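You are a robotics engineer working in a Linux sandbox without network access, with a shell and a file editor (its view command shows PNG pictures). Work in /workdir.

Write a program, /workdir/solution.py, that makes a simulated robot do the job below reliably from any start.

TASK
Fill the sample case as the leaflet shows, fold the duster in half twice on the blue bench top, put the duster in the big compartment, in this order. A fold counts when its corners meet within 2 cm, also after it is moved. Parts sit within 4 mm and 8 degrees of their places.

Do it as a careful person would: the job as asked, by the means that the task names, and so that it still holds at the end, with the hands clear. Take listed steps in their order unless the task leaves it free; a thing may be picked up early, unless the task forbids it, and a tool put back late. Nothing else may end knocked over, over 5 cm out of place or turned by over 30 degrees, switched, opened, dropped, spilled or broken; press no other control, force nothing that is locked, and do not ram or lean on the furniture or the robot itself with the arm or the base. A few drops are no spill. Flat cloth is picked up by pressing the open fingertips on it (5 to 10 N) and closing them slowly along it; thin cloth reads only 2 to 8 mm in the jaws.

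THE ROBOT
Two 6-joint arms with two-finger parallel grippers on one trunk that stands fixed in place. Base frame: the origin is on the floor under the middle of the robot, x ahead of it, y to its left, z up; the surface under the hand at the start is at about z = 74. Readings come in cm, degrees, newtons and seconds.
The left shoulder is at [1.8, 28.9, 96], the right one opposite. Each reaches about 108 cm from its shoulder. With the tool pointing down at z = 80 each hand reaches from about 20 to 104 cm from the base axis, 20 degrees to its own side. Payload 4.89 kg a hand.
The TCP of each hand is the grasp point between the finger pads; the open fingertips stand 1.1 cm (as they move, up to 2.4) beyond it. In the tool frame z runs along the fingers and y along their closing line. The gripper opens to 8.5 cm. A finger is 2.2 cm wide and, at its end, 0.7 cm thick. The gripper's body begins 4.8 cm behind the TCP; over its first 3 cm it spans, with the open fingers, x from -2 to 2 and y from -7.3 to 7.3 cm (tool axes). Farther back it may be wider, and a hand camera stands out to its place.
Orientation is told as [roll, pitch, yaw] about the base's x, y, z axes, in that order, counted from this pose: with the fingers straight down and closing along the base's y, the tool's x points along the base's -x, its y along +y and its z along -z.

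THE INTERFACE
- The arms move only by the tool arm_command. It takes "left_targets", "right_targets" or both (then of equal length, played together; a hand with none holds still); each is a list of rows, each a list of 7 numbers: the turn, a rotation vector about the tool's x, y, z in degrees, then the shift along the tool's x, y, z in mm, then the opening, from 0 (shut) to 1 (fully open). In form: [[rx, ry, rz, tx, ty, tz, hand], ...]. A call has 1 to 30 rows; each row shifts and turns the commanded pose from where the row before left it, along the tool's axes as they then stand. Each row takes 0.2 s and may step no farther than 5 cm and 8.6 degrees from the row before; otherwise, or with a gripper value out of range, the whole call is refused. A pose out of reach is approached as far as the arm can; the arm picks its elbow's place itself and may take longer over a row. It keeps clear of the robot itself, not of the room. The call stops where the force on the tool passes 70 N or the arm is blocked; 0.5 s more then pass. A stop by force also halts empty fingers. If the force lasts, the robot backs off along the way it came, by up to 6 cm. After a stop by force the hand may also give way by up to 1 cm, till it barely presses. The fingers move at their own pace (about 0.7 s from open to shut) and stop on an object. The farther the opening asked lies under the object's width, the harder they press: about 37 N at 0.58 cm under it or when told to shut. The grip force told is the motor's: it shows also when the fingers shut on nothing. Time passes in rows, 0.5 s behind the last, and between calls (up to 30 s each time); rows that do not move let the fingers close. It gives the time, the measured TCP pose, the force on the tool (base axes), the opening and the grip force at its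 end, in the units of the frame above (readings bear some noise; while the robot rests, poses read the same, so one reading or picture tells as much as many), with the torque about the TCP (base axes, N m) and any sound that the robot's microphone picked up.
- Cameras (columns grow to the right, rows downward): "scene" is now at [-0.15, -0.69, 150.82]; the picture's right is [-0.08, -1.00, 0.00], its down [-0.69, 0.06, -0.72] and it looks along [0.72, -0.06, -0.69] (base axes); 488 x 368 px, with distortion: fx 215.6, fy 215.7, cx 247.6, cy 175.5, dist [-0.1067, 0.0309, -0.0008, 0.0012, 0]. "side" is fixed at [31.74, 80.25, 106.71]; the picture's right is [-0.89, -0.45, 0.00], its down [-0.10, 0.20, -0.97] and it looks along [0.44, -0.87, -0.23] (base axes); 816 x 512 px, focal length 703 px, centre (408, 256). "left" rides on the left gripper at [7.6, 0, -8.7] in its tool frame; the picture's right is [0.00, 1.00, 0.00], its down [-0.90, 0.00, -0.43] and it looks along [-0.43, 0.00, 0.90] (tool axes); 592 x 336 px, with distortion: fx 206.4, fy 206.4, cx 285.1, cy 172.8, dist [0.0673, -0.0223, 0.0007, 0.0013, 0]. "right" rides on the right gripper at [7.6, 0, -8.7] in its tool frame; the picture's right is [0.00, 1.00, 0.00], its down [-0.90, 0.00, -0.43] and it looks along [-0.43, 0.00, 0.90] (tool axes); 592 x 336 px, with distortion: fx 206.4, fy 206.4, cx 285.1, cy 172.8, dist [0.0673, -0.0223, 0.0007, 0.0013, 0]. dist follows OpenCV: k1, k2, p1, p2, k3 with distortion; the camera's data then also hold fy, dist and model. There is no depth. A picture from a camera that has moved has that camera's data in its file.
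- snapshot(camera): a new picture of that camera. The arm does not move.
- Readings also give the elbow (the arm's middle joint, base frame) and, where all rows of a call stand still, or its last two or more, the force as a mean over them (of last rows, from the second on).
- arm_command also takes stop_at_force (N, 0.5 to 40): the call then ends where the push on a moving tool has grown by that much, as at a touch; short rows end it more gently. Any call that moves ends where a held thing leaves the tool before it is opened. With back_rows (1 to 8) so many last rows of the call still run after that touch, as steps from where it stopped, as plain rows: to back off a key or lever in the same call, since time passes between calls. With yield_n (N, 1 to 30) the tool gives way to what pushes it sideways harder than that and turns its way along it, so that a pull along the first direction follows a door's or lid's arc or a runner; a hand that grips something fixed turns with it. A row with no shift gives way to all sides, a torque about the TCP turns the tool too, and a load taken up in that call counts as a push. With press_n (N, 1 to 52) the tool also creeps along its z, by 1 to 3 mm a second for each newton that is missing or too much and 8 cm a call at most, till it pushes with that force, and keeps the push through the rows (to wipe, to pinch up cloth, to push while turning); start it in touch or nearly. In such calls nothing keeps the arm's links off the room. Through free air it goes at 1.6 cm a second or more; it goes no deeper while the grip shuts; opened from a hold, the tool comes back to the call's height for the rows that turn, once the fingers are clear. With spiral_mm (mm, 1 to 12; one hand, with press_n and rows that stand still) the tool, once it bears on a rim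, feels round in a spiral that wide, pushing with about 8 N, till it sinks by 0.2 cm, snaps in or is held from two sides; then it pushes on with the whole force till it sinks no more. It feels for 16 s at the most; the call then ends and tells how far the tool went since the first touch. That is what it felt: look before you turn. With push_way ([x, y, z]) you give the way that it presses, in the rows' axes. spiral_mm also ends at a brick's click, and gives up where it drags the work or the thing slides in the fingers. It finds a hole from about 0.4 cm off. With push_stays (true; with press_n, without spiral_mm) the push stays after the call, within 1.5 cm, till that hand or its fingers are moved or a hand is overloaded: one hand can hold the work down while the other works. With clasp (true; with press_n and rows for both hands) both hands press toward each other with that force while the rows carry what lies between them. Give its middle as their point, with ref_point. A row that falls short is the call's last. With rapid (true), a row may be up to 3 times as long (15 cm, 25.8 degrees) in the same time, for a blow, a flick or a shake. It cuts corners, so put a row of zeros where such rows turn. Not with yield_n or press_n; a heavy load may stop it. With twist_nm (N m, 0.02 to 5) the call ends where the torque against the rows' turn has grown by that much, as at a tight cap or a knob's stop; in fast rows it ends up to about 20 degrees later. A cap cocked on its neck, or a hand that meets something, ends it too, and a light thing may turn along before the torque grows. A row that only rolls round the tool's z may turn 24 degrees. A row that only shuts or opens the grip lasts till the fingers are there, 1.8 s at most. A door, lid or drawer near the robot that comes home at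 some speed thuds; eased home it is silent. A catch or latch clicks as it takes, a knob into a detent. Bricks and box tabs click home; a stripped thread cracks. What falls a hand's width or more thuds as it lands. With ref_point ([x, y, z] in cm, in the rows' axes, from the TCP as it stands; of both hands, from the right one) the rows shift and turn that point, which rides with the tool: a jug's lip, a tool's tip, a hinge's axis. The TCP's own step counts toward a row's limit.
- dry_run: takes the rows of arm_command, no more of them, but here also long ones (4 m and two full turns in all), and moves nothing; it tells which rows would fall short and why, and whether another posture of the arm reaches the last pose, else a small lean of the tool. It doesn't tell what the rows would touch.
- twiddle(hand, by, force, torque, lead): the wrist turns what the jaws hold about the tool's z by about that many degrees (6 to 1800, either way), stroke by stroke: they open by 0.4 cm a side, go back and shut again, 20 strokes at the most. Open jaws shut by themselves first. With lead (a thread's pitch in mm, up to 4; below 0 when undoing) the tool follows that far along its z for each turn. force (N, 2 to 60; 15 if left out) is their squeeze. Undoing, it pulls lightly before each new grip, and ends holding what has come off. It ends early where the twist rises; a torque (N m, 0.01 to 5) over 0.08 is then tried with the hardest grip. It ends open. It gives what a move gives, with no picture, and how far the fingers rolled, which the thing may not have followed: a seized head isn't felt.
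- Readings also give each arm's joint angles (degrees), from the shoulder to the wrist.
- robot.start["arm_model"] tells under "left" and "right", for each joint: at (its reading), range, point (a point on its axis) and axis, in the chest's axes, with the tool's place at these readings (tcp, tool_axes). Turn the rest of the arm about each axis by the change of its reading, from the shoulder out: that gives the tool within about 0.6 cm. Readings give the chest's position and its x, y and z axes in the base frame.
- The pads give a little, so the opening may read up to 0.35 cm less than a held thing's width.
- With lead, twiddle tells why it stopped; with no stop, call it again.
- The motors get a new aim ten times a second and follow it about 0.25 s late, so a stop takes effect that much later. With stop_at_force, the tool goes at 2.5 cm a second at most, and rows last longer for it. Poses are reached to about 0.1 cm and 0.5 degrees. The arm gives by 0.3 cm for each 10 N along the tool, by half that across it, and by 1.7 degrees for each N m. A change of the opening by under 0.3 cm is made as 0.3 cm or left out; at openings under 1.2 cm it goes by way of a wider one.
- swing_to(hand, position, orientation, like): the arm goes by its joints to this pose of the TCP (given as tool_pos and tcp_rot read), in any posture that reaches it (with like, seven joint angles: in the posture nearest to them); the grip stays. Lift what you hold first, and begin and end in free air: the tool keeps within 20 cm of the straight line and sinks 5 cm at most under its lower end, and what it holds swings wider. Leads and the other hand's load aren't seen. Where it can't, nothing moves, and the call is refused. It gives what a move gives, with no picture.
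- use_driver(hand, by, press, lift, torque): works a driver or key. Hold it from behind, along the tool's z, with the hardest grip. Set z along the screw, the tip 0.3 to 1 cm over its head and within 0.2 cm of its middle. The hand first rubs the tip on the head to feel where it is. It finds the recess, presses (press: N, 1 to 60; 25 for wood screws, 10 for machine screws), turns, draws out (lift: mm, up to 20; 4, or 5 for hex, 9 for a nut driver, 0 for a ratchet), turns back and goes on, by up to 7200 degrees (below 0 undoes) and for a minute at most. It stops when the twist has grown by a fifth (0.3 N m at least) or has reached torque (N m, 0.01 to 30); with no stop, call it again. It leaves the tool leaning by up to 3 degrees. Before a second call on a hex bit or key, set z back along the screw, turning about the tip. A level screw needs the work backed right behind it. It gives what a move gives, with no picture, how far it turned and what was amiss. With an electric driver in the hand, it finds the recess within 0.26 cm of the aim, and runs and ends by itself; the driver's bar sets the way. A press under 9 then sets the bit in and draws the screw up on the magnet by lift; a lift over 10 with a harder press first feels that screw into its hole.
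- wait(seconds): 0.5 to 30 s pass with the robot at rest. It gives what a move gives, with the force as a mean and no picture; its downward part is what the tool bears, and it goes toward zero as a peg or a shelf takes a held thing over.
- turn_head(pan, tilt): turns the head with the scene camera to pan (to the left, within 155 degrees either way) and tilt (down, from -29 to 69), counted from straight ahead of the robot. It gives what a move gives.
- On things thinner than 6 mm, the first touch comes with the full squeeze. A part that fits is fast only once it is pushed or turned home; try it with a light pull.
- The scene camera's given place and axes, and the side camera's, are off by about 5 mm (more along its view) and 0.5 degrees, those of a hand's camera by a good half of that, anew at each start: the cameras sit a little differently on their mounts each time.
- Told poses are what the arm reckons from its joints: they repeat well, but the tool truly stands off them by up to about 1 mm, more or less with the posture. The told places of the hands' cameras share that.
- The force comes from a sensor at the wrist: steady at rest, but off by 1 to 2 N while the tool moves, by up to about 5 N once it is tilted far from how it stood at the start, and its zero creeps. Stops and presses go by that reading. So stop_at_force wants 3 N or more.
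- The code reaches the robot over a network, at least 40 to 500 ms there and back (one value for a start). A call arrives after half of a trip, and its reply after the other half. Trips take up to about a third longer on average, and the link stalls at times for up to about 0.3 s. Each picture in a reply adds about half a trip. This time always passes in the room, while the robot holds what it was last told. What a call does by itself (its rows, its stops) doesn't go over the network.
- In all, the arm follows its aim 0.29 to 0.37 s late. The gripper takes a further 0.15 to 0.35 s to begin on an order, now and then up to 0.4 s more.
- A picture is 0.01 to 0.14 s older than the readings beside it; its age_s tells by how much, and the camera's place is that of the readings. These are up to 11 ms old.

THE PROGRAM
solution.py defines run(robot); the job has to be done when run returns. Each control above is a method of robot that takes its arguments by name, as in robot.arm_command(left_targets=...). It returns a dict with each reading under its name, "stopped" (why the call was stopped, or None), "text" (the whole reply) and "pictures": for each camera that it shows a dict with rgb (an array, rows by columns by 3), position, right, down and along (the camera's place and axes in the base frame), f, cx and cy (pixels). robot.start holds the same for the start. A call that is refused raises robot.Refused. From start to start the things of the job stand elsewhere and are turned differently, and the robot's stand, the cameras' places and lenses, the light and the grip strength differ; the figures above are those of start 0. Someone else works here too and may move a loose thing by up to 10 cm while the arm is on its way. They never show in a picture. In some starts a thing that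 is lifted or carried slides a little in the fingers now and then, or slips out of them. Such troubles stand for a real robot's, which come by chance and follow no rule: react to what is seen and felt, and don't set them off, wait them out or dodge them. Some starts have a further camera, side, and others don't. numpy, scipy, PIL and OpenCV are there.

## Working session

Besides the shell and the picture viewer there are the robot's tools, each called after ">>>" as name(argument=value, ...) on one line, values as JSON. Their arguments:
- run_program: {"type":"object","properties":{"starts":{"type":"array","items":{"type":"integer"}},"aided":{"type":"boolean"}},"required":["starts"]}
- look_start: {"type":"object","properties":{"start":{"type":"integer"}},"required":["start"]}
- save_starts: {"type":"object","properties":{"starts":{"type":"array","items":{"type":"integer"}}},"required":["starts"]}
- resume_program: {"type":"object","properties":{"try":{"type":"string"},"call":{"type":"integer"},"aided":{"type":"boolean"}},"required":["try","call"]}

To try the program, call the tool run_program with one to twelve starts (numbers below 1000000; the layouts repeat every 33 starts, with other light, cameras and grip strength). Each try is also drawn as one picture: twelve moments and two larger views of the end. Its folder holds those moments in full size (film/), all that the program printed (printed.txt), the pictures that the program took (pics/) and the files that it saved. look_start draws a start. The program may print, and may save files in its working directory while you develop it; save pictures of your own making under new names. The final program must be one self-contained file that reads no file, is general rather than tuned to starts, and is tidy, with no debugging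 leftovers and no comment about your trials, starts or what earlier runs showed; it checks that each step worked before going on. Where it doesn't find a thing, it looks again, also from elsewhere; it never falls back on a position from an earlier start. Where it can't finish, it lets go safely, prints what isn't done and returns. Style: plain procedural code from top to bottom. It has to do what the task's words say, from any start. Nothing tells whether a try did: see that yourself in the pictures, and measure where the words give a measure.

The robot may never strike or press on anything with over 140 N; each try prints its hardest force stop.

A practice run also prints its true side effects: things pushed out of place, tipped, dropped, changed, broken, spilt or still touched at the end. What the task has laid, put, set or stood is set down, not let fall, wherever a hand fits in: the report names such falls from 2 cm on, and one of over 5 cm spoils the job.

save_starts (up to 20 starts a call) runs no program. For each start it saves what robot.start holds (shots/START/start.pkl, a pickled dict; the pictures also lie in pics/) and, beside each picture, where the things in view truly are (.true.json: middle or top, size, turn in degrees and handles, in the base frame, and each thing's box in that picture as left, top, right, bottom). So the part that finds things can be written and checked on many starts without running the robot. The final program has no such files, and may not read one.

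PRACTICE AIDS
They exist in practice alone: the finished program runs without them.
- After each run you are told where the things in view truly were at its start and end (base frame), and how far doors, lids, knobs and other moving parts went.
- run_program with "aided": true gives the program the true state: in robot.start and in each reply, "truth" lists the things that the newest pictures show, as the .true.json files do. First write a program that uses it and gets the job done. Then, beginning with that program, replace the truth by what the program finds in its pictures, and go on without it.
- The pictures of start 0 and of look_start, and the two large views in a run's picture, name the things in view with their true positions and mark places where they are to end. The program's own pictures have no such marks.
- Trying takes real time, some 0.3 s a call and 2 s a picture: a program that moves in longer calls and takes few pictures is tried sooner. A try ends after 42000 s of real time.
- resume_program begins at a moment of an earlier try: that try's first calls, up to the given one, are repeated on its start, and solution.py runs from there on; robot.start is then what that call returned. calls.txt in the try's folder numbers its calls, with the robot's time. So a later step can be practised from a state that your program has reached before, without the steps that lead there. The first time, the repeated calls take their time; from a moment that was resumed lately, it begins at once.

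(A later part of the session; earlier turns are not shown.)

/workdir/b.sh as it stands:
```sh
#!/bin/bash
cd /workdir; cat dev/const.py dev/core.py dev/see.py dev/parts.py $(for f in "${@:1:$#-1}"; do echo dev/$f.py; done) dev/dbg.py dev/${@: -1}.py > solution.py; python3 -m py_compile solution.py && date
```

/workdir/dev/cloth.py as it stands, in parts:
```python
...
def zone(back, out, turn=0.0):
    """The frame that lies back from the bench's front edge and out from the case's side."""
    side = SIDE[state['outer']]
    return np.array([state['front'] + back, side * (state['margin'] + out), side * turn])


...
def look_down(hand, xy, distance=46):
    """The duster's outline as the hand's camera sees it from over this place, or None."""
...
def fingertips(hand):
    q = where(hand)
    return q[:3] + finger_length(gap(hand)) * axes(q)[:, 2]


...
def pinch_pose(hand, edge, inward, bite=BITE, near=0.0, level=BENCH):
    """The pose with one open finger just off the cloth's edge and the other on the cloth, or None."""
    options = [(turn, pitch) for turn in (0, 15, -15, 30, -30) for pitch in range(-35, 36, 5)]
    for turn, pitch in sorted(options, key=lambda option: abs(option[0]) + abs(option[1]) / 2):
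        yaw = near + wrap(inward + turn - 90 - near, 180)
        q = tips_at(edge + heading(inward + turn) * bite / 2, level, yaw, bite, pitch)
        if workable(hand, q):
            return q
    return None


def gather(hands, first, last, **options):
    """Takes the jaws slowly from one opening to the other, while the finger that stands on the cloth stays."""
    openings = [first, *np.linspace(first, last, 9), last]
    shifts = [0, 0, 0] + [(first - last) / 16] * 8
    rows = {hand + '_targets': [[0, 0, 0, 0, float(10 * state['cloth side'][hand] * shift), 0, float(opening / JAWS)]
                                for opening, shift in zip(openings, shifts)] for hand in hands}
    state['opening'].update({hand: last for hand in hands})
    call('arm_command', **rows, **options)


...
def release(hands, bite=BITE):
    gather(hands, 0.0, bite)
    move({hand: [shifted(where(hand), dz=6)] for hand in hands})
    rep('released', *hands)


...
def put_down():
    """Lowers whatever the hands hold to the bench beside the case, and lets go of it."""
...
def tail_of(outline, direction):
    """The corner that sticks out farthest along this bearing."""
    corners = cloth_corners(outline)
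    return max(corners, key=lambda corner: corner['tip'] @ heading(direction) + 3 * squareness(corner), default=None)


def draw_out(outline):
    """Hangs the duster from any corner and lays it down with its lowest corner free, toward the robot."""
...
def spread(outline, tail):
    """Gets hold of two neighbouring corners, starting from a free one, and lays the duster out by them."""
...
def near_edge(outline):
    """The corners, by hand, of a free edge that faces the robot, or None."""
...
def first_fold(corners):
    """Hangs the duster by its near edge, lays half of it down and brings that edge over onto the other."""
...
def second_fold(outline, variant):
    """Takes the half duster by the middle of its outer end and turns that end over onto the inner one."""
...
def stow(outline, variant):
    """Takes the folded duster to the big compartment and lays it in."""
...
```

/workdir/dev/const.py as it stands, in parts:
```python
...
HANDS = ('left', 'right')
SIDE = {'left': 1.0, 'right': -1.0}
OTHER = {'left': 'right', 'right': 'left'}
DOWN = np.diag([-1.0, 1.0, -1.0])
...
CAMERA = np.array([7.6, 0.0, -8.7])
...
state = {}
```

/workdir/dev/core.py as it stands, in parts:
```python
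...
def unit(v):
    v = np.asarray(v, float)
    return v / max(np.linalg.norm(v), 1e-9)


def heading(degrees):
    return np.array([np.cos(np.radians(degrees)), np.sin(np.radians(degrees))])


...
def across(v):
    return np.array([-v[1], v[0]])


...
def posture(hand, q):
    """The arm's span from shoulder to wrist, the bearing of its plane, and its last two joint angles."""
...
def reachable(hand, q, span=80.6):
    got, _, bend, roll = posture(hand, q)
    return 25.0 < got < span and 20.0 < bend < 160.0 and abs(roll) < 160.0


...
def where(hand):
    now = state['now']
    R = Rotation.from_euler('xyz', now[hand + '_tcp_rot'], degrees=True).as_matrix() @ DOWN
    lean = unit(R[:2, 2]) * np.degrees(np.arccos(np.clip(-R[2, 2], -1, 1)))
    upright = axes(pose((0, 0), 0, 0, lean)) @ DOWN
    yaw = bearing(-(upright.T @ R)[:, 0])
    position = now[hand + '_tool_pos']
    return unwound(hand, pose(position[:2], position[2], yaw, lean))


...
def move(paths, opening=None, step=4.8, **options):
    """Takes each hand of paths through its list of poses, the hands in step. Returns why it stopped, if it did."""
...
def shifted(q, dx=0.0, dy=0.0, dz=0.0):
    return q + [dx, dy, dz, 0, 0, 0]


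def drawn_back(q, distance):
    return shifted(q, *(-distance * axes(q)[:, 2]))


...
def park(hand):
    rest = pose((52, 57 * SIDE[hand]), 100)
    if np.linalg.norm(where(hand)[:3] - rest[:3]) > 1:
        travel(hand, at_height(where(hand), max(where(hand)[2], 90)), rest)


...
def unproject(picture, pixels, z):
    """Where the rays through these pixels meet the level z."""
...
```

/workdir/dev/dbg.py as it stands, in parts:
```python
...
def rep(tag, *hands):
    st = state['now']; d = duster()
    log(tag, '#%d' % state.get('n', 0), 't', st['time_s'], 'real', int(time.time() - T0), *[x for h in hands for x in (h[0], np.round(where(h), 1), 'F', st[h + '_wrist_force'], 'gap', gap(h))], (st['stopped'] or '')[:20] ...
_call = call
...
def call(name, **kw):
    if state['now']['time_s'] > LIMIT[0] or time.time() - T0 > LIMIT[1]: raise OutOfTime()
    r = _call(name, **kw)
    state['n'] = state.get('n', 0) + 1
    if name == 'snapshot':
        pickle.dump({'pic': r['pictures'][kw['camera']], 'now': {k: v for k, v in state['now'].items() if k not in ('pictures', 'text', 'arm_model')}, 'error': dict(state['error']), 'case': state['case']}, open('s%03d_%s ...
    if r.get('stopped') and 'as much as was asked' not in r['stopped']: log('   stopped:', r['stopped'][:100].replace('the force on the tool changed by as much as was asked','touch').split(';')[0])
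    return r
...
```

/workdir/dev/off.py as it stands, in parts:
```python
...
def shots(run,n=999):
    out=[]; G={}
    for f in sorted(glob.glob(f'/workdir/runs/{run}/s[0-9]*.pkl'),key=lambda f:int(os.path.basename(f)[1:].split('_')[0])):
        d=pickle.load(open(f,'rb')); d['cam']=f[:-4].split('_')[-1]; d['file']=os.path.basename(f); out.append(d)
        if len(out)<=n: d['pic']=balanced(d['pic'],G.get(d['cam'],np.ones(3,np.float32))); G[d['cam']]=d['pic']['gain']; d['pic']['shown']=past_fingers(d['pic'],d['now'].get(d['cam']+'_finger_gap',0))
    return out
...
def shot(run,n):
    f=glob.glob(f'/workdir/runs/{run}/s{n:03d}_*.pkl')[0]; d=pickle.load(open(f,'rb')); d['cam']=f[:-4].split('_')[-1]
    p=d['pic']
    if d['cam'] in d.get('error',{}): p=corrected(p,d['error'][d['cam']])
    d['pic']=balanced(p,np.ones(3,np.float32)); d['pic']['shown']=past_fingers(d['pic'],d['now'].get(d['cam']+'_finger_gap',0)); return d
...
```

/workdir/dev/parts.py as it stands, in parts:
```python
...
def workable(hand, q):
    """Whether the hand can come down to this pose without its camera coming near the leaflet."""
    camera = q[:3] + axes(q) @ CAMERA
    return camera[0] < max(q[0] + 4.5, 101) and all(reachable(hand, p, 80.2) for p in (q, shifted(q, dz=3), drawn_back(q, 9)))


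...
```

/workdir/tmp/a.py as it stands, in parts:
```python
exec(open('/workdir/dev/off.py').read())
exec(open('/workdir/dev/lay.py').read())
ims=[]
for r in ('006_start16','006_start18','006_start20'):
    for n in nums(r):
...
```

```bash
cd /workdir; cat > dev/fake.py <<'E'
exec(open('/workdir/dev/off.py').read()); exec(open('/workdir/dev/cloth.py').read())
def rep(*a): pass
base=shot('006_start16',46)['pic']
class Fake:
    def __init__(s):
        s.R={h:DOWN.copy() for h in HANDS}; s.p={h:np.array([55.,30*SIDE[h],104]) for h in HANDS}; s.g={h:8.5 for h in HANDS}; s.t=0; s.poly=None; s.n=0
    def read(s):
        o={'stopped':None,'time_s':s.t}
        for h in HANDS:
            o[h+'_tool_pos']=list(s.p[h]); o[h+'_tcp_rot']=list(Rotation.from_matrix(s.R[h]@DOWN).as_euler('xyz',degrees=True)); o[h+'_finger_gap']=max(s.g[h],0.25); o[h+'_wrist_force']=[0,0,0]
        return o
    def arm_command(s,**k):
        n=0; s.n+=1
        for h in HANDS:
            rows=k.get(h+'_targets') or []; n=max(n,len(rows)); assert len(rows)<=30
            bad=0
            for r in rows:
                r=np.array(r); assert np.linalg.norm(r[:3])<=8.6 and np.linalg.norm(r[3:6])<=50 and 0<=r[6]<=1,r
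                s.p[h]=s.p[h]+s.R[h]@r[3:6]/10; s.R[h]=s.R[h]@Rotation.from_rotvec(r[:3],degrees=True).as_matrix(); s.g[h]=r[6]*8.5
                state['now'].update(s.read()); q=where(h)
                if not reachable(h,q,81) or (s.p[h]+s.R[h]@CAMERA)[2]<77.5: bad=(q,posture(h,q),(s.p[h]+s.R[h]@CAMERA)[2])
            if bad: print('   unreachable',h,bad[0],np.array(bad[1]),bad[2])
            if 'press_n' in k and rows: s.p[h][2]-=0.5
        s.t+=0.2*n+0.9; return s.read()
    def snapshot(s,camera):
        R=s.R[camera]; pic={k:base[k] for k in ('f','fy','cx','cy','dist')}
        pic.update(position=s.p[camera]+R@CAMERA,right=R@[0,1,0],down=R@unit([-.9,0,-.43]),along=R@unit([-.43,0,.9]))
        rgb=np.zeros((336,592,3),np.uint8); rgb[:]=(100,147,200)
        v,u=np.indices((336,592)); xy=unproject(pic,np.stack([u,v],-1),74.2).reshape(336,592,2)
        P=s.poly.pop(0) if len(s.poly)>1 else s.poly[0]; P=np.array([zone(*p)[:2] for p in P]); P=P[::int(np.sign(cv2.contourArea(np.float32(P),True)))]
        m=np.all([(xy-a)@across(b-a)>0 for a,b in zip(P,np.roll(P,-1,0))],0); rgb[m]=(240,215,80)
        s.t+=0.5; return {**s.read(),'pictures':{camera:{**pic,'rgb':rgb}}}
def setup(outer,margin,front):
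    f=Fake(); state.update(robot=f,now=f.read(),error={h:np.zeros(6) for h in HANDS},gain={h:np.ones(3,np.float32) for h in HANDS},opening={h:8.5 for h in HANDS},
        outer=outer,inner=OTHER[outer],margin=margin,front=front,case=np.array([front+24,SIDE[outer]*(margin-15),90.]))
    state['cloth side']={h:1 for h in HANDS}; return f
rect=lambda a,b,c,d:[(a,b),(c,b),(c,d),(a,d)]
E
cat > dev/t14.py <<'E'
exec(open('/workdir/dev/fake.py').read())
for cfg in (('left',18,56),('left',19,61),('right',14,61),('left',-14,56)):
    f=setup(*cfg); outer=state['outer']; print(cfg); T=lambda n,r:print(' ',n,r,round(f.t))
    f.poly=[rect(18,8,32,22)]; park(state['inner']); o=look_down(outer,zone(22,17)); T('draw',draw_out(o)); put_down()
    f.poly=[[(4,18),(12,10),(34,18),(12,26)],[(7,5),(15,13),(8,40),(0,13)],[(4,24),(28,5),(28,38)]]
    o=look_down(outer,zone(18,17)); T('spread',spread(o,tail_of(o,180))); put_down(); park(state['inner'])
    f.poly=[rect(4,4,33,34)]; o=look_down(outer,zone(18,17)); c=near_edge(o); T('fold',first_fold(c)); release(HANDS); park(state['inner'])
    f.poly=[rect(4,4,19,34)]; o=look_down(outer,zone(12,19),34); T('fold2',second_fold(o,(3.6,1,0))); print('  ',fingertips(outer),zone(11.5,7.6))
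    for v in ('corner','inner','centre','near'):
        f.poly=[rect(4,4,19,19)]; o=look_down(outer,zone(12,12),28); T(v,stow(o,v))
E
python3 dev/t14.py
```

```text
('left', 18, 56)
  draw True 21
  spread True 84
  fold True 128
  fold2 True 159
   [67.61 20.24 81.4 ] [67.5 25.6  0. ]
  corner True 186
  inner True 209
  centre True 232
  near True 259
('left', 19, 61)
  draw True 21
   unreachable right [67.92 27.69 76.99 -1.7   5.   -0.15] [81.05 41.   93.39 42.59] 84.99421511073331
   unreachable right [67.92 27.69 80.49 -1.7   5.   -0.15] [81.32 41.   93.39 42.59] 88.49421511073331
  spread True 84
   unreachable right [ 67.73  25.73  80.4  -43.72   0.     0.  ] [81.11 39.24 90.   82.96] 89.10259563676541
  fold True 128
  fold2 True 160
   [72.46 21.24 81.4 ] [72.5 26.6  0. ]
  corner True 181
   unreachable left [90.52 -5.14 84.54 -0.   11.03 -5.88] [ 81.41 -20.8   91.57 -20.97] 91.57882064462306
  inner True 202
   unreachable left [90.71  0.14 84.41  0.    6.82 -3.13] [ 81.19 -17.92  90.88 -17.98] 92.13374231299628
  centre True 221
  near True 244
('right', 14, 61)
  draw True 21
  spread True 85
  fold True 128
  fold2 True 159
   [ 72.46 -16.32  81.4 ] [ 72.5 -21.6  -0. ]
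  corner True 181
   unreachable right [90.61  2.15 84.45  0.    8.96  4.45] [81.09 19.16 88.74 19.27] 91.83539709921466
  inner True 201
   unreachable right [90.8  -3.11 84.3   0.    4.6   1.95] [81.06 16.23 89.42 16.25] 92.3601688866669
  centre True 219
  near True 241
('left', -14, 56)
  draw True 26
  spread True 89
  fold True 131
  fold2 True 161
   [ 67.61 -11.76  81.4 ] [67.5 -6.4  0. ]
  corner True 187
  inner True 213
  centre True 238
  near True 266
```

```bash
cd /workdir; python3 - <<'E'
s=open('dev/cloth.py').read()
s=s.replace("""        if workable(hand, q):
            return q
    return None


def gather""","""        if workable(hand, q) and workable(hand, shifted(q, *(heading(inward + turn) * bite / 2))):
            return q
    return None


def gather""")
s=s.replace("move({hand: [shifted(where(hand), dz=6)] for hand in hands})\n    rep('released'","move({hand: [shifted(where(hand), dz=2), drawn_back(shifted(where(hand), dz=2), 4.5)] for hand in hands})\n    rep('released'")
open('dev/cloth.py','w').write(s)
E
python3 dev/t14.py | grep unre; ./b.sh clsee cloth m2
```

```text
   unreachable left [90.52 -5.14 80.54 -0.   11.03 -5.88] [ 81.01 -20.8   91.57 -20.97] 87.57882064462306
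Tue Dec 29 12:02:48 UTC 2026
```

>>> run_program(starts=[2,4,6,7,8,9,10,16,17,18,20,25], aided=true)

```text
start 2: the program ran to its end; ended at 470 s after 171 calls; force stops 1, the hardest at 70 N; side effects: sc cloth is still touched; picture: runs/010_start2/film.png
truly, at the start (base frame, cm): sample case middle [87.3, -7.3, 75.1], turned 86.0 degrees; neon sample middle [102.3, -33.7, 74.8], turned -157.0 degrees; neon sample middle [91.8, -44.4, 74.8], turned 137.0 degrees; neon sample middle [71.9, -55.5, 74.8], turned 111.0 degrees; neon sample middle [71.1, -45.5, 74.8], turned 117.0 degrees; neon sample middle [91.0, -29.2, 74.8], turned 125.0 degrees; neon sample middle [80.5, -53.0, 74.8], turned 9.0 degrees; neon sample middle [82.9, -40.4, 74.8], turned -3.0 degrees; neon sample middle [68.9, -40.0, 74.8], turned -103.0 degrees; remote middle [87.6, -53.2, 74.8], turned 86.0 degrees; battery pack middle [81.1, -31.3, 75.1], turned -103.0 degrees; duster middle [81.3, 24.0, 75.8], its own corners [[74.3, 30.8, 76.3], [80.1, 27.3, 74.1], [90.6, 23.6, 74.5], [74.4, 30.2, 74.9]], 21% lying open; blue bench top top [99.0, 0.0, 74.0], turned -90.0 degrees; big compartment top [93.0, -11.7, 74.5], turned 86.0 degrees
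truly, at the end (base frame, cm): sample case middle [87.3, -7.3, 75.1], turned 86.0 degrees; neon sample middle [102.3, -33.7, 74.8], turned -157.0 degrees; neon sample middle [91.8, -44.4, 74.8], turned 137.0 degrees; neon sample middle [71.9, -55.5, 74.8], turned 111.0 degrees; neon sample middle [71.1, -45.5, 74.8], turned 117.0 degrees; neon sample middle [91.0, -29.2, 74.8], turned 125.0 degrees; neon sample middle [80.5, -53.0, 74.8], turned 9.0 degrees; neon sample middle [82.9, -40.4, 74.8], turned -3.0 degrees; neon sample middle [68.9, -40.0, 74.8], turned -103.0 degrees; remote middle [87.6, -53.2, 74.8], turned 86.0 degrees; battery pack middle [81.1, -31.3, 75.1], turned -103.0 degrees; duster middle [61.9, 46.9, 65.5], its own corners [[66.1, 43.3, 76.5], [62.4, 51.7, 67.8], [60.6, 52.1, 49.9], [61.3, 41.0, 53.5]], 13% lying open; blue bench top top [99.0, 0.0, 74.0], turned -90.0 degrees; big compartment top [93.0, -11.7, 74.5], turned 86.0 degrees

start 4: the program ran to its end; ended at 225 s after 101 calls; force stops 0; side effects: sc cloth is still touched; picture: runs/010_start4/film.png
truly, at the start (base frame, cm): sample case middle [79.9, 1.5, 75.1], turned 82.0 degrees; neon sample middle [79.0, -20.0, 74.8], turned -79.0 degrees; neon sample middle [65.3, -30.4, 74.8], turned -87.0 degrees; neon sample middle [72.6, -25.0, 74.8], turned 96.0 degrees; neon sample middle [77.4, -42.8, 74.8], turned -88.0 degrees; neon sample middle [64.5, -39.6, 74.8], turned -57.0 degrees; neon sample middle [73.6, -33.4, 74.8], turned 157.0 degrees; neon sample middle [95.9, -20.1, 74.8], turned 42.0 degrees; neon sample middle [63.5, -23.4, 74.8], turned 179.0 degrees; remote middle [86.8, -33.4, 74.8], turned -107.0 degrees; battery pack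 middle [103.0, -29.0, 75.1], turned -63.0 degrees; duster middle [77.2, 32.3, 75.7], its own corners [[69.1, 39.5, 75.6], [76.3, 36.0, 74.1], [87.4, 28.3, 74.6], [77.7, 42.0, 74.1]], 27% lying open; blue bench top top [94.0, 10.0, 74.0], turned -90.0 degrees; big compartment top [85.3, -3.3, 74.5], turned 82.0 degrees
truly, at the end (base frame, cm): sample case middle [79.9, 1.5, 75.1], turned 82.0 degrees; neon sample middle [79.0, -20.0, 74.8], turned -79.0 degrees; neon sample middle [65.3, -30.4, 74.8], turned -87.0 degrees; neon sample middle [72.6, -25.0, 74.8], turned 96.0 degrees; neon sample middle [77.4, -42.8, 74.8], turned -88.0 degrees; neon sample middle [64.5, -39.6, 74.8], turned -57.0 degrees; neon sample middle [73.6, -33.4, 74.8], turned 157.0 degrees; neon sample middle [95.9, -20.1, 74.8], turned 42.0 degrees; neon sample middle [63.5, -23.4, 74.8], turned 179.0 degrees; remote middle [86.8, -33.4, 74.8], turned -107.0 degrees; battery pack middle [103.0, -29.0, 75.1], turned -63.0 degrees; duster middle [81.8, 32.8, 75.2], its own corners [[71.3, 35.7, 74.1], [78.7, 29.9, 74.1], [92.4, 40.3, 75.1], [81.2, 39.2, 74.1]], 32% lying open; blue bench top top [94.0, 10.0, 74.0], turned -90.0 degrees; big compartment top [85.3, -3.3, 74.5], turned 82.0 degrees; leaflet middle [113.1, 0.3, 87.3], turned -84.0 degrees

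start 6: the program ran to its end; ended at 363 s after 150 calls; force stops 0; side effects: sc cloth is still touched; picture: runs/010_start6/film.png
truly, at the start (base frame, cm): sample case middle [79.7, 0.2, 75.1], turned -98.0 degrees; neon sample middle [70.3, -44.2, 74.8], turned -16.0 degrees; neon sample middle [88.5, -40.1, 74.8], turned -172.0 degrees; neon sample middle [67.4, -20.3, 74.8], turned -95.0 degrees; neon sample middle [74.8, -28.1, 74.8], turned -2.0 degrees; neon sample middle [62.9, -40.2, 74.8], turned -39.0 degrees; neon sample middle [61.9, -27.8, 74.8], turned 156.0 degrees; neon sample middle [88.8, -25.1, 74.8], turned 128.0 degrees; neon sample middle [67.7, -31.2, 74.8], turned 163.0 degrees; remote middle [77.8, -42.4, 74.8], turned -135.0 degrees; battery pack middle [98.5, -20.8, 75.1], turned -133.0 degrees; duster middle [84.2, 28.3, 76.4], its own corners [[79.2, 38.2, 75.2], [83.5, 30.0, 74.1], [92.1, 28.2, 74.1], [80.4, 35.7, 76.0]], 20% lying open; blue bench top top [94.0, 10.0, 74.0], turned -90.0 degrees; big compartment top [74.3, 5.0, 74.5], turned -98.0 degrees
truly, at the end (base frame, cm): sample case middle [79.7, 0.2, 75.1], turned -98.0 degrees; neon sample middle [70.3, -44.2, 74.8], turned -16.0 degrees; neon sample middle [88.5, -40.1, 74.8], turned -172.0 degrees; neon sample middle [67.4, -20.3, 74.8], turned -95.0 degrees; neon sample middle [74.8, -28.1, 74.8], turned -2.0 degrees; neon sample middle [62.9, -40.2, 74.8], turned -39.0 degrees; neon sample middle [61.9, -27.8, 74.8], turned 156.0 degrees; neon sample middle [88.8, -25.1, 74.8], turned 128.0 degrees; neon sample middle [67.7, -31.2, 74.8], turned 163.0 degrees; remote middle [77.8, -42.4, 74.8], turned -135.0 degrees; battery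 pack middle [98.5, -20.8, 75.1], turned -133.0 degrees; duster middle [78.4, 36.0, 75.5], its own corners [[90.1, 32.5, 77.3], [79.9, 29.4, 75.9], [66.1, 37.6, 74.6], [71.9, 37.1, 75.7]], 27% lying open; blue bench top top [94.0, 10.0, 74.0], turned -90.0 degrees; big compartment top [74.3, 5.0, 74.5], turned -98.0 degrees; leaflet middle [115.6, -2.3, 87.3], turned -90.0 degrees

start 7: the program crashed; ended at 290 s after 107 calls; force stops 0; side effects: sc cloth on the floor; picture: runs/010_start7/film.png
truly, at the start (base frame, cm): sample case middle [80.0, -8.9, 75.1], turned 107.0 degrees; neon sample middle [96.4, -42.1, 74.8], turned -30.0 degrees; neon sample middle [62.4, -32.9, 74.8], turned 162.0 degrees; neon sample middle [88.6, -55.9, 74.8], turned 107.0 degrees; neon sample middle [70.6, -40.1, 74.8], turned -109.0 degrees; neon sample middle [79.6, -45.7, 74.8], turned -98.0 degrees; neon sample middle [89.6, -41.1, 74.8], turned -164.0 degrees; neon sample middle [78.7, -52.9, 74.8], turned 11.0 degrees; neon sample middle [68.1, -55.3, 74.8], turned -171.0 degrees; remote middle [81.8, -35.6, 74.8], turned -4.0 degrees; battery pack middle [69.9, -46.4, 75.1], turned -44.0 degrees; duster middle [81.5, 26.0, 75.7], its own corners [[75.8, 35.0, 76.0], [80.5, 27.7, 74.1], [90.8, 21.4, 74.7], [82.2, 34.7, 74.1]], 24% lying open; blue bench top top [94.0, 0.0, 74.0], turned -90.0 degrees; big compartment top [86.9, -11.0, 74.5], turned 107.0 degrees
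truly, at the end (base frame, cm): sample case middle [80.0, -8.9, 75.1], turned 107.0 degrees; neon sample middle [96.4, -42.1, 74.8], turned -30.0 degrees; neon sample middle [62.4, -32.9, 74.8], turned 162.0 degrees; neon sample middle [88.6, -55.9, 74.8], turned 107.0 degrees; neon sample middle [70.6, -40.1, 74.8], turned -109.0 degrees; neon sample middle [79.6, -45.7, 74.8], turned -98.0 degrees; neon sample middle [89.6, -41.1, 74.8], turned -164.0 degrees; neon sample middle [78.7, -52.9, 74.8], turned 11.0 degrees; neon sample middle [68.1, -55.3, 74.8], turned -171.0 degrees; remote middle [81.8, -35.6, 74.8], turned -4.0 degrees; battery pack middle [69.9, -46.4, 75.1], turned -44.0 degrees; duster middle [55.1, 42.2, 1.1], its own corners [[43.0, 47.1, 0.1], [59.9, 31.2, 0.1], [54.2, 43.9, 0.3], [54.6, 55.6, 2.3]], 41% lying open; blue bench top top [94.0, 0.0, 74.0], turned -90.0 degrees; big compartment top [86.9, -11.0, 74.5], turned 107.0 degrees
Traceback (most recent call last):
  File "solution.py", line 1397, in run
    corners = near_edge(outline)
  File "solution.py", line 1247, in near_edge
    for left, right in clean_edges(outline):
                       ~~~~~~~~~~~^^^^^^^^^
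  File "solution.py", line 1021, in clean_edges
    corners = [corner for corner in cloth_corners(outline) if squareness(corner) > 0.4]
                                    ~~~~~~~~~~~~~^^^^^^^^^
  File "solution.py", line 1001, in cloth_corners
    ahead, behind = (np.roll(outline, k, 0) - outline for k in (-10, 10))
    ^^^^^^^^^^^^^
  File "solution.py", line 1001, in <genexpr>
    ahead, behind = (np.roll(outline, k, 0) - outline for k in (-10, 10))
                     ~~~~~~~^^^^^^^^^^^^^^^
numpy.exceptions.AxisError: axis 0 is out of bounds for array of dimension 0

start 8: the program ran to its end; ended at 300 s after 121 calls; force stops 0; side effects: sc cloth is still touched; picture: runs/010_start8/film.png
truly, at the start (base frame, cm): sample case middle [79.2, -2.4, 75.1], turned 7.0 degrees; neon sample middle [71.1, -49.6, 74.8], turned -83.0 degrees; neon sample middle [67.8, -36.2, 74.8], turned 76.0 degrees; neon sample middle [68.9, -26.3, 74.8], turned -85.0 degrees; neon sample middle [84.6, -30.9, 74.8], turned 6.0 degrees; neon sample middle [72.0, -41.1, 74.8], turned -102.0 degrees; neon sample middle [92.9, -46.0, 74.8], turned -71.0 degrees; neon sample middle [83.0, -42.5, 74.8], turned 57.0 degrees; neon sample middle [77.6, -32.8, 74.8], turned -113.0 degrees; remote middle [92.5, -25.5, 74.8], turned 105.0 degrees; battery pack middle [83.9, -50.3, 75.1], turned 43.0 degrees; duster middle [79.2, 26.8, 75.8], its own corners [[70.8, 33.6, 75.2], [78.2, 31.3, 74.1], [86.0, 28.4, 74.1], [72.0, 32.1, 75.5]], 19% lying open; blue bench top top [94.0, 5.0, 74.0], turned -90.0 degrees; big compartment top [76.0, -8.9, 74.5], turned 7.0 degrees
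truly, at the end (base frame, cm): sample case middle [79.2, -2.4, 75.1], turned 7.0 degrees; neon sample middle [71.1, -49.6, 74.8], turned -83.0 degrees; neon sample middle [67.8, -36.2, 74.8], turned 76.0 degrees; neon sample middle [68.9, -26.3, 74.8], turned -85.0 degrees; neon sample middle [84.6, -30.9, 74.8], turned 6.0 degrees; neon sample middle [72.0, -41.1, 74.8], turned -102.0 degrees; neon sample middle [92.9, -46.0, 74.8], turned -71.0 degrees; neon sample middle [83.0, -42.5, 74.8], turned 57.0 degrees; neon sample middle [77.6, -32.8, 74.8], turned -113.0 degrees; remote middle [92.5, -25.5, 74.8], turned 105.0 degrees; battery pack middle [83.9, -50.3, 75.1], turned 43.0 degrees; duster middle [83.6, 37.8, 75.7], its own corners [[89.0, 28.1, 76.1], [76.6, 42.7, 75.6], [75.1, 45.2, 74.1], [80.2, 35.8, 74.1]], 24% lying open; blue bench top top [94.0, 5.0, 74.0], turned -90.0 degrees; big compartment top [76.0, -8.9, 74.5], turned 7.0 degrees

start 9: the program ran to its end; ended at 290 s after 130 calls; force stops 0; side effects: none; picture: runs/010_start9/film.png
truly, at the start (base frame, cm): sample case middle [82.2, 0.7, 75.1], turned -91.0 degrees; neon sample middle [75.7, -24.8, 74.8], turned 7.0 degrees; neon sample middle [66.3, -45.3, 74.8], turned 176.0 degrees; neon sample middle [75.2, -40.6, 74.8], turned -144.0 degrees; neon sample middle [61.9, -50.4, 74.8], turned 179.0 degrees; neon sample middle [80.1, -49.2, 74.8], turned 79.0 degrees; neon sample middle [65.2, -24.2, 74.8], turned 57.0 degrees; neon sample middle [94.0, -47.8, 74.8], turned 108.0 degrees; neon sample middle [67.5, -32.6, 74.8], turned -106.0 degrees; remote middle [96.4, -31.5, 74.8], turned 67.0 degrees; battery pack middle [88.5, -19.8, 75.1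], turned -175.0 degrees; duster middle [82.9, 25.2, 75.7], its own corners [[76.9, 32.6, 76.3], [81.6, 28.3, 74.1], [95.3, 20.2, 74.1], [80.9, 33.0, 76.2]], 27% lying open; blue bench top top [94.0, 5.0, 74.0], turned -90.0 degrees; big compartment top [76.2, 4.8, 74.5], turned -91.0 degrees
truly, at the end (base frame, cm): sample case middle [82.5, -0.2, 75.1], turned -89.0 degrees; neon sample middle [75.7, -24.8, 74.8], turned 7.0 degrees; neon sample middle [66.3, -45.3, 74.8], turned 176.0 degrees; neon sample middle [75.2, -40.6, 74.8], turned -144.0 degrees; neon sample middle [61.9, -50.4, 74.8], turned 179.0 degrees; neon sample middle [80.1, -49.2, 74.8], turned 79.0 degrees; neon sample middle [65.2, -24.2, 74.8], turned 57.0 degrees; neon sample middle [94.0, -47.8, 74.8], turned 108.0 degrees; neon sample middle [67.5, -32.6, 74.8], turned -106.0 degrees; remote middle [96.4, -31.5, 74.8], turned 67.0 degrees; battery pack middle [88.5, -19.8, 75.1], turned -175.0 degrees; duster middle [74.4, 8.5, 75.7], its own corners [[62.4, 9.2, 75.9], [69.5, 19.1, 74.5], [75.3, -2.8, 76.3], [73.8, -3.4, 74.6]], 34% lying open; blue bench top top [94.0, 5.0, 74.0], turned -90.0 degrees; big compartment top [76.4, 3.7, 74.5], turned -89.0 degrees; leaflet middle [113.8, -3.8, 87.3], turned -99.0 degrees

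start 10: the program ran to its end; ended at 310 s after 129 calls; force stops 0; side effects: sc cloth is still touched; picture: runs/010_start10/film.png
truly, at the start (base frame, cm): sample case middle [86.1, -5.6, 75.1], turned -87.0 degrees; neon sample middle [81.1, -37.0, 74.8], turned 3.0 degrees; neon sample middle [74.5, -29.3, 74.8], turned 143.0 degrees; neon sample middle [105.0, -43.7, 74.8], turned 102.0 degrees; neon sample middle [80.2, -46.9, 74.8], turned 172.0 degrees; neon sample middle [96.2, -49.7, 74.8], turned -110.0 degrees; neon sample middle [86.3, -38.8, 74.8], turned -169.0 degrees; neon sample middle [86.7, -26.7, 74.8], turned -49.0 degrees; neon sample middle [68.8, -43.1, 74.8], turned -159.0 degrees; remote middle [96.3, -30.4, 74.8], turned -8.0 degrees; battery pack middle [88.8, -55.8, 75.1], turned 116.0 degrees; duster middle [87.9, 20.2, 75.7], its own corners [[81.9, 27.6, 76.3], [86.6, 23.4, 74.1], [100.3, 15.3, 74.1], [85.9, 28.0, 76.2]], 27% lying open; blue bench top top [99.0, 0.0, 74.0], turned -90.0 degrees; big compartment top [80.0, -1.9, 74.5], turned -87.0 degrees
truly, at the end (base frame, cm): sample case middle [86.1, -5.6, 75.1], turned -87.0 degrees; neon sample middle [81.1, -37.0, 74.8], turned 3.0 degrees; neon sample middle [74.5, -29.3, 74.8], turned 143.0 degrees; neon sample middle [105.0, -43.7, 74.8], turned 102.0 degrees; neon sample middle [80.2, -46.9, 74.8], turned 172.0 degrees; neon sample middle [96.2, -49.7, 74.8], turned -110.0 degrees; neon sample middle [86.3, -38.8, 74.8], turned -169.0 degrees; neon sample middle [86.7, -26.7, 74.8], turned -49.0 degrees; neon sample middle [68.8, -43.1, 74.8], turned -159.0 degrees; remote middle [96.3, -30.4, 74.8], turned -8.0 degrees; battery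 pack middle [88.8, -55.8, 75.1], turned 116.0 degrees; duster middle [71.7, 47.4, 75.8], its own corners [[60.5, 46.6, 74.0], [69.1, 40.8, 76.5], [66.9, 51.1, 75.8], [78.0, 50.0, 76.0]], 20% lying open; blue bench top top [99.0, 0.0, 74.0], turned -90.0 degrees; big compartment top [80.0, -1.9, 74.5], turned -87.0 degrees

start 16: the program ran to its end; ended at 289 s after 130 calls; force stops 0; side effects: none; picture: runs/010_start16/film.png
truly, at the start (base frame, cm): sample case middle [82.3, -21.3, 75.1], turned 87.0 degrees; neon sample middle [80.1, -47.1, 74.8], turned -72.0 degrees; neon sample middle [65.8, -50.7, 74.8], turned -97.0 degrees; neon sample middle [95.7, -53.1, 74.8], turned 79.0 degrees; neon sample middle [79.6, -53.6, 74.8], turned -59.0 degrees; neon sample middle [78.7, -60.6, 74.8], turned 93.0 degrees; neon sample middle [96.3, -62.5, 74.8], turned 142.0 degrees; neon sample middle [84.9, -40.9, 74.8], turned -108.0 degrees; neon sample middle [70.6, -42.5, 74.8], turned -71.0 degrees; remote middle [97.2, -44.3, 74.8], turned -87.0 degrees; battery pack middle [65.8, -60.6, 75.1], turned -128.0 degrees; duster middle [79.3, 15.8, 75.9], its own corners [[72.5, 21.6, 76.4], [78.9, 19.2, 74.1], [88.8, 15.8, 74.1], [75.2, 18.8, 77.0]], 20% lying open; blue bench top top [94.0, -10.0, 74.0], turned -90.0 degrees; big compartment top [88.1, -25.6, 74.5], turned 87.0 degrees
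truly, at the end (base frame, cm): sample case middle [82.8, -22.2, 75.1], turned 89.0 degrees; neon sample middle [80.1, -47.1, 74.8], turned -72.0 degrees; neon sample middle [65.8, -50.7, 74.8], turned -97.0 degrees; neon sample middle [95.7, -53.1, 74.8], turned 79.0 degrees; neon sample middle [79.6, -53.6, 74.8], turned -59.0 degrees; neon sample middle [78.7, -60.6, 74.8], turned 93.0 degrees; neon sample middle [96.3, -62.5, 74.8], turned 142.0 degrees; neon sample middle [84.9, -40.9, 74.8], turned -108.0 degrees; neon sample middle [70.6, -42.5, 74.8], turned -71.0 degrees; remote middle [97.2, -44.3, 74.8], turned -87.0 degrees; battery pack middle [65.8, -60.6, 75.1], turned -128.0 degrees; duster middle [89.2, -26.0, 75.6], its own corners [[81.4, -32.9, 75.3], [83.4, -31.3, 77.5], [81.0, -24.3, 74.7], [82.8, -28.3, 74.7]], 26% lying open; blue bench top top [94.0, -10.0, 74.0], turned -90.0 degrees; big compartment top [88.7, -26.2, 74.5], turned 89.0 degrees; leaflet middle [114.0, -29.4, 87.3], turned -91.0 degrees; neon gull middle [64.2, 88.5, 74.8], turned -91.0 degrees

start 17: the program ran to its end; ended at 400 s after 165 calls; force stops 0; side effects: sc cloth is still touched; picture: runs/010_start17/film.png
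truly, at the start (base frame, cm): sample case middle [82.2, -0.5, 75.1], turned 93.0 degrees; neon sample middle [92.5, -24.3, 74.8], turned -58.0 degrees; neon sample middle [70.3, -45.9, 74.8], turned -56.0 degrees; neon sample middle [71.4, -27.9, 74.8], turned -47.0 degrees; neon sample middle [78.9, -31.1, 74.8], turned -171.0 degrees; neon sample middle [69.0, -19.3, 74.8], turned -107.0 degrees; neon sample middle [85.9, -46.0, 74.8], turned 88.0 degrees; neon sample middle [80.9, -40.6, 74.8], turned -88.0 degrees; neon sample middle [82.6, -22.3, 74.8], turned 125.0 degrees; remote middle [93.4, -34.2, 74.8], turned -55.0 degrees; battery pack middle [103.0, -20.1, 75.1], turned -51.0 degrees; duster middle [88.6, 32.0, 75.8], its own corners [[80.0, 37.7, 74.8], [88.0, 36.0, 74.1], [99.7, 33.8, 74.4], [81.5, 37.3, 75.5]], 21% lying open; blue bench top top [99.0, 10.0, 74.0], turned -90.0 degrees; big compartment top [88.4, -4.2, 74.5], turned 93.0 degrees
truly, at the end (base frame, cm): sample case middle [82.2, -0.5, 75.1], turned 93.0 degrees; neon sample middle [92.5, -24.3, 74.8], turned -58.0 degrees; neon sample middle [70.3, -45.9, 74.8], turned -56.0 degrees; neon sample middle [71.4, -27.9, 74.8], turned -47.0 degrees; neon sample middle [78.9, -31.1, 74.8], turned -171.0 degrees; neon sample middle [69.0, -19.3, 74.8], turned -107.0 degrees; neon sample middle [85.9, -46.0, 74.8], turned 88.0 degrees; neon sample middle [80.9, -40.6, 74.8], turned -88.0 degrees; neon sample middle [82.6, -22.3, 74.8], turned 125.0 degrees; remote middle [93.4, -34.2, 74.8], turned -55.0 degrees; battery pack middle [103.0, -20.1, 75.1], turned -51.0 degrees; duster middle [92.1, 28.6, 75.9], its own corners [[86.3, 31.4, 76.6], [96.1, 35.3, 74.1], [88.7, 34.8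, 74.1], [83.0, 26.2, 74.1]], 23% lying open; blue bench top top [99.0, 10.0, 74.0], turned -90.0 degrees; big compartment top [88.4, -4.2, 74.5], turned 93.0 degrees; leaflet middle [119.1, -4.4, 87.3], turned -86.0 degrees

start 18: the program ran to its end; ended at 409 s after 167 calls; force stops 0; side effects: sc cloth is still touched; picture: runs/010_start18/film.png
truly, at the start (base frame, cm): sample case middle [80.9, -7.4, 75.1], turned -93.0 degrees; neon sample middle [80.9, -34.5, 74.8], turned -97.0 degrees; neon sample middle [69.0, -33.2, 74.8], turned 55.0 degrees; neon sample middle [65.9, -27.6, 74.8], turned -93.0 degrees; neon sample middle [78.3, -31.0, 74.8], turned 94.0 degrees; neon sample middle [73.8, -46.2, 74.8], turned -62.0 degrees; neon sample middle [73.6, -40.3, 74.8], turned -81.0 degrees; neon sample middle [83.5, -38.9, 74.8], turned 90.0 degrees; neon sample middle [63.9, -40.5, 74.8], turned 68.0 degrees; remote middle [104.7, -37.0, 74.8], turned -145.0 degrees; battery pack middle [88.8, -31.2, 75.1], turned -161.0 degrees; duster middle [81.7, 28.1, 76.2], its own corners [[76.3, 36.5, 76.5], [82.4, 32.1, 74.1], [92.0, 23.4, 74.1], [79.5, 34.5, 77.9]], 21% lying open; blue bench top top [94.0, 5.0, 74.0], turned -90.0 degrees; big compartment top [75.1, -3.1, 74.5], turned -93.0 degrees
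truly, at the end (base frame, cm): sample case middle [80.9, -7.4, 75.1], turned -93.0 degrees; neon sample middle [80.9, -34.5, 74.8], turned -97.0 degrees; neon sample middle [69.0, -33.2, 74.8], turned 55.0 degrees; neon sample middle [65.9, -27.6, 74.8], turned -93.0 degrees; neon sample middle [78.3, -31.0, 74.8], turned 94.0 degrees; neon sample middle [73.8, -46.2, 74.8], turned -62.0 degrees; neon sample middle [73.6, -40.3, 74.8], turned -81.0 degrees; neon sample middle [83.5, -38.9, 74.8], turned 90.0 degrees; neon sample middle [63.9, -40.5, 74.8], turned 68.0 degrees; remote middle [104.7, -37.0, 74.8], turned -145.0 degrees; battery pack middle [88.8, -31.2, 75.1], turned -161.0 degrees; duster middle [83.3, 21.4, 75.9], its own corners [[83.0, 25.7, 77.4], [82.7, 11.4, 75.6], [79.0, 26.7, 74.0], [85.3, 16.7, 75.4]], 18% lying open; blue bench top top [94.0, 5.0, 74.0], turned -90.0 degrees; big compartment top [75.1, -3.1, 74.5], turned -93.0 degrees; leaflet middle [112.5, -8.0, 87.3], turned -87.0 degrees

start 20: the program ran to its end; ended at 451 s after 166 calls; force stops 0; side effects: sc cloth is still touched; picture: runs/010_start20/film.png
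truly, at the start (base frame, cm): sample case middle [80.4, -29.0, 75.1], turned -89.0 degrees; neon sample middle [88.8, -74.4, 74.8], turned -93.0 degrees; neon sample middle [66.7, -76.5, 74.8], turned -91.0 degrees; neon sample middle [77.1, -62.3, 74.8], turned 44.0 degrees; neon sample middle [68.5, -63.1, 74.8], turned 54.0 degrees; neon sample middle [66.8, -47.3, 74.8], turned -72.0 degrees; neon sample middle [85.5, -66.6, 74.8], turned 23.0 degrees; neon sample middle [76.7, -54.7, 74.8], turned -86.0 degrees; neon sample middle [62.2, -61.8, 74.8], turned 1.0 degrees; remote middle [95.6, -52.9, 74.8], turned -114.0 degrees; battery pack middle [99.0, -61.4, 75.1], turned 155.0 degrees; duster middle [76.4, 4.1, 75.7], its own corners [[69.4, 11.2, 75.6], [75.1, 6.9, 74.1], [87.8, 3.4, 74.6], [71.8, 8.8, 76.1]], 21% lying open; blue bench top top [94.0, -20.0, 74.0], turned -90.0 degrees; big compartment top [74.3, -25.1, 74.5], turned -89.0 degrees
truly, at the end (base frame, cm): sample case middle [80.4, -29.0, 75.1], turned -89.0 degrees; neon sample middle [88.8, -74.4, 74.8], turned -93.0 degrees; neon sample middle [66.7, -76.5, 74.8], turned -91.0 degrees; neon sample middle [77.1, -62.3, 74.8], turned 44.0 degrees; neon sample middle [68.5, -63.1, 74.8], turned 54.0 degrees; neon sample middle [66.8, -47.3, 74.8], turned -72.0 degrees; neon sample middle [85.5, -66.6, 74.8], turned 23.0 degrees; neon sample middle [76.7, -54.7, 74.8], turned -86.0 degrees; neon sample middle [62.2, -61.8, 74.8], turned 1.0 degrees; remote middle [95.6, -52.9, 74.8], turned -114.0 degrees; battery pack middle [99.0, -61.4, 75.1], turned 155.0 degrees; duster middle [80.9, 7.1, 75.0], its own corners [[78.9, 15.4, 74.0], [71.9, -2.5, 74.1], [86.6, -5.0, 75.9], [85.3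, 19.1, 74.3]], 47% lying open; blue bench top top [94.0, -20.0, 74.0], turned -90.0 degrees; big compartment top [74.3, -25.1, 74.5], turned -89.0 degrees

start 25: the program ran to its end; ended at 261 s after 110 calls; force stops 0; side effects: none; picture: runs/010_start25/film.png
truly, at the start (base frame, cm): sample case middle [81.0, -5.0, 75.1], turned 175.0 degrees; neon sample middle [98.3, -43.0, 74.8], turned 1.0 degrees; neon sample middle [71.9, -38.7, 74.8], turned 144.0 degrees; neon sample middle [95.6, -29.3, 74.8], turned -159.0 degrees; neon sample middle [104.1, -17.4, 74.8], turned -157.0 degrees; neon sample middle [67.3, -49.8, 74.8], turned 131.0 degrees; neon sample middle [82.2, -39.6, 74.8], turned -107.0 degrees; neon sample middle [91.7, -41.3, 74.8], turned -177.0 degrees; neon sample middle [76.4, -54.7, 74.8], turned 16.0 degrees; remote middle [84.1, -31.0, 74.8], turned 51.0 degrees; battery pack middle [87.6, -49.3, 75.1], turned -6.0 degrees; duster middle [91.8, 30.0, 76.0], its own corners [[83.3, 36.5, 75.4], [91.4, 33.7, 74.1], [101.4, 31.6, 74.1], [86.4, 36.6, 74.8]], 20% lying open; blue bench top top [99.0, 5.0, 74.0], turned -90.0 degrees; big compartment top [85.5, 0.6, 74.5], turned 175.0 degrees
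truly, at the end (base frame, cm): sample case middle [81.0, -5.0, 75.1], turned 175.0 degrees; neon sample middle [98.3, -43.0, 74.8], turned 1.0 degrees; neon sample middle [71.9, -38.7, 74.8], turned 144.0 degrees; neon sample middle [95.6, -29.3, 74.8], turned -159.0 degrees; neon sample middle [104.1, -17.4, 74.8], turned -157.0 degrees; neon sample middle [67.3, -49.8, 74.8], turned 131.0 degrees; neon sample middle [82.2, -39.6, 74.8], turned -107.0 degrees; neon sample middle [91.7, -41.3, 74.8], turned -177.0 degrees; neon sample middle [76.4, -54.7, 74.8], turned 16.0 degrees; remote middle [84.1, -31.0, 74.8], turned 51.0 degrees; battery pack middle [87.6, -49.3, 75.1], turned -6.0 degrees; duster middle [70.4, 29.2, 76.0], its own corners [[61.7, 32.9, 72.6], [74.3, 26.4, 74.1], [63.5, 28.9, 74.1], [72.6, 21.5, 74.1]], 21% lying open; blue bench top top [99.0, 5.0, 74.0], turned -90.0 degrees; big compartment top [85.5, 0.6, 74.5], turned 175.0 degrees
```

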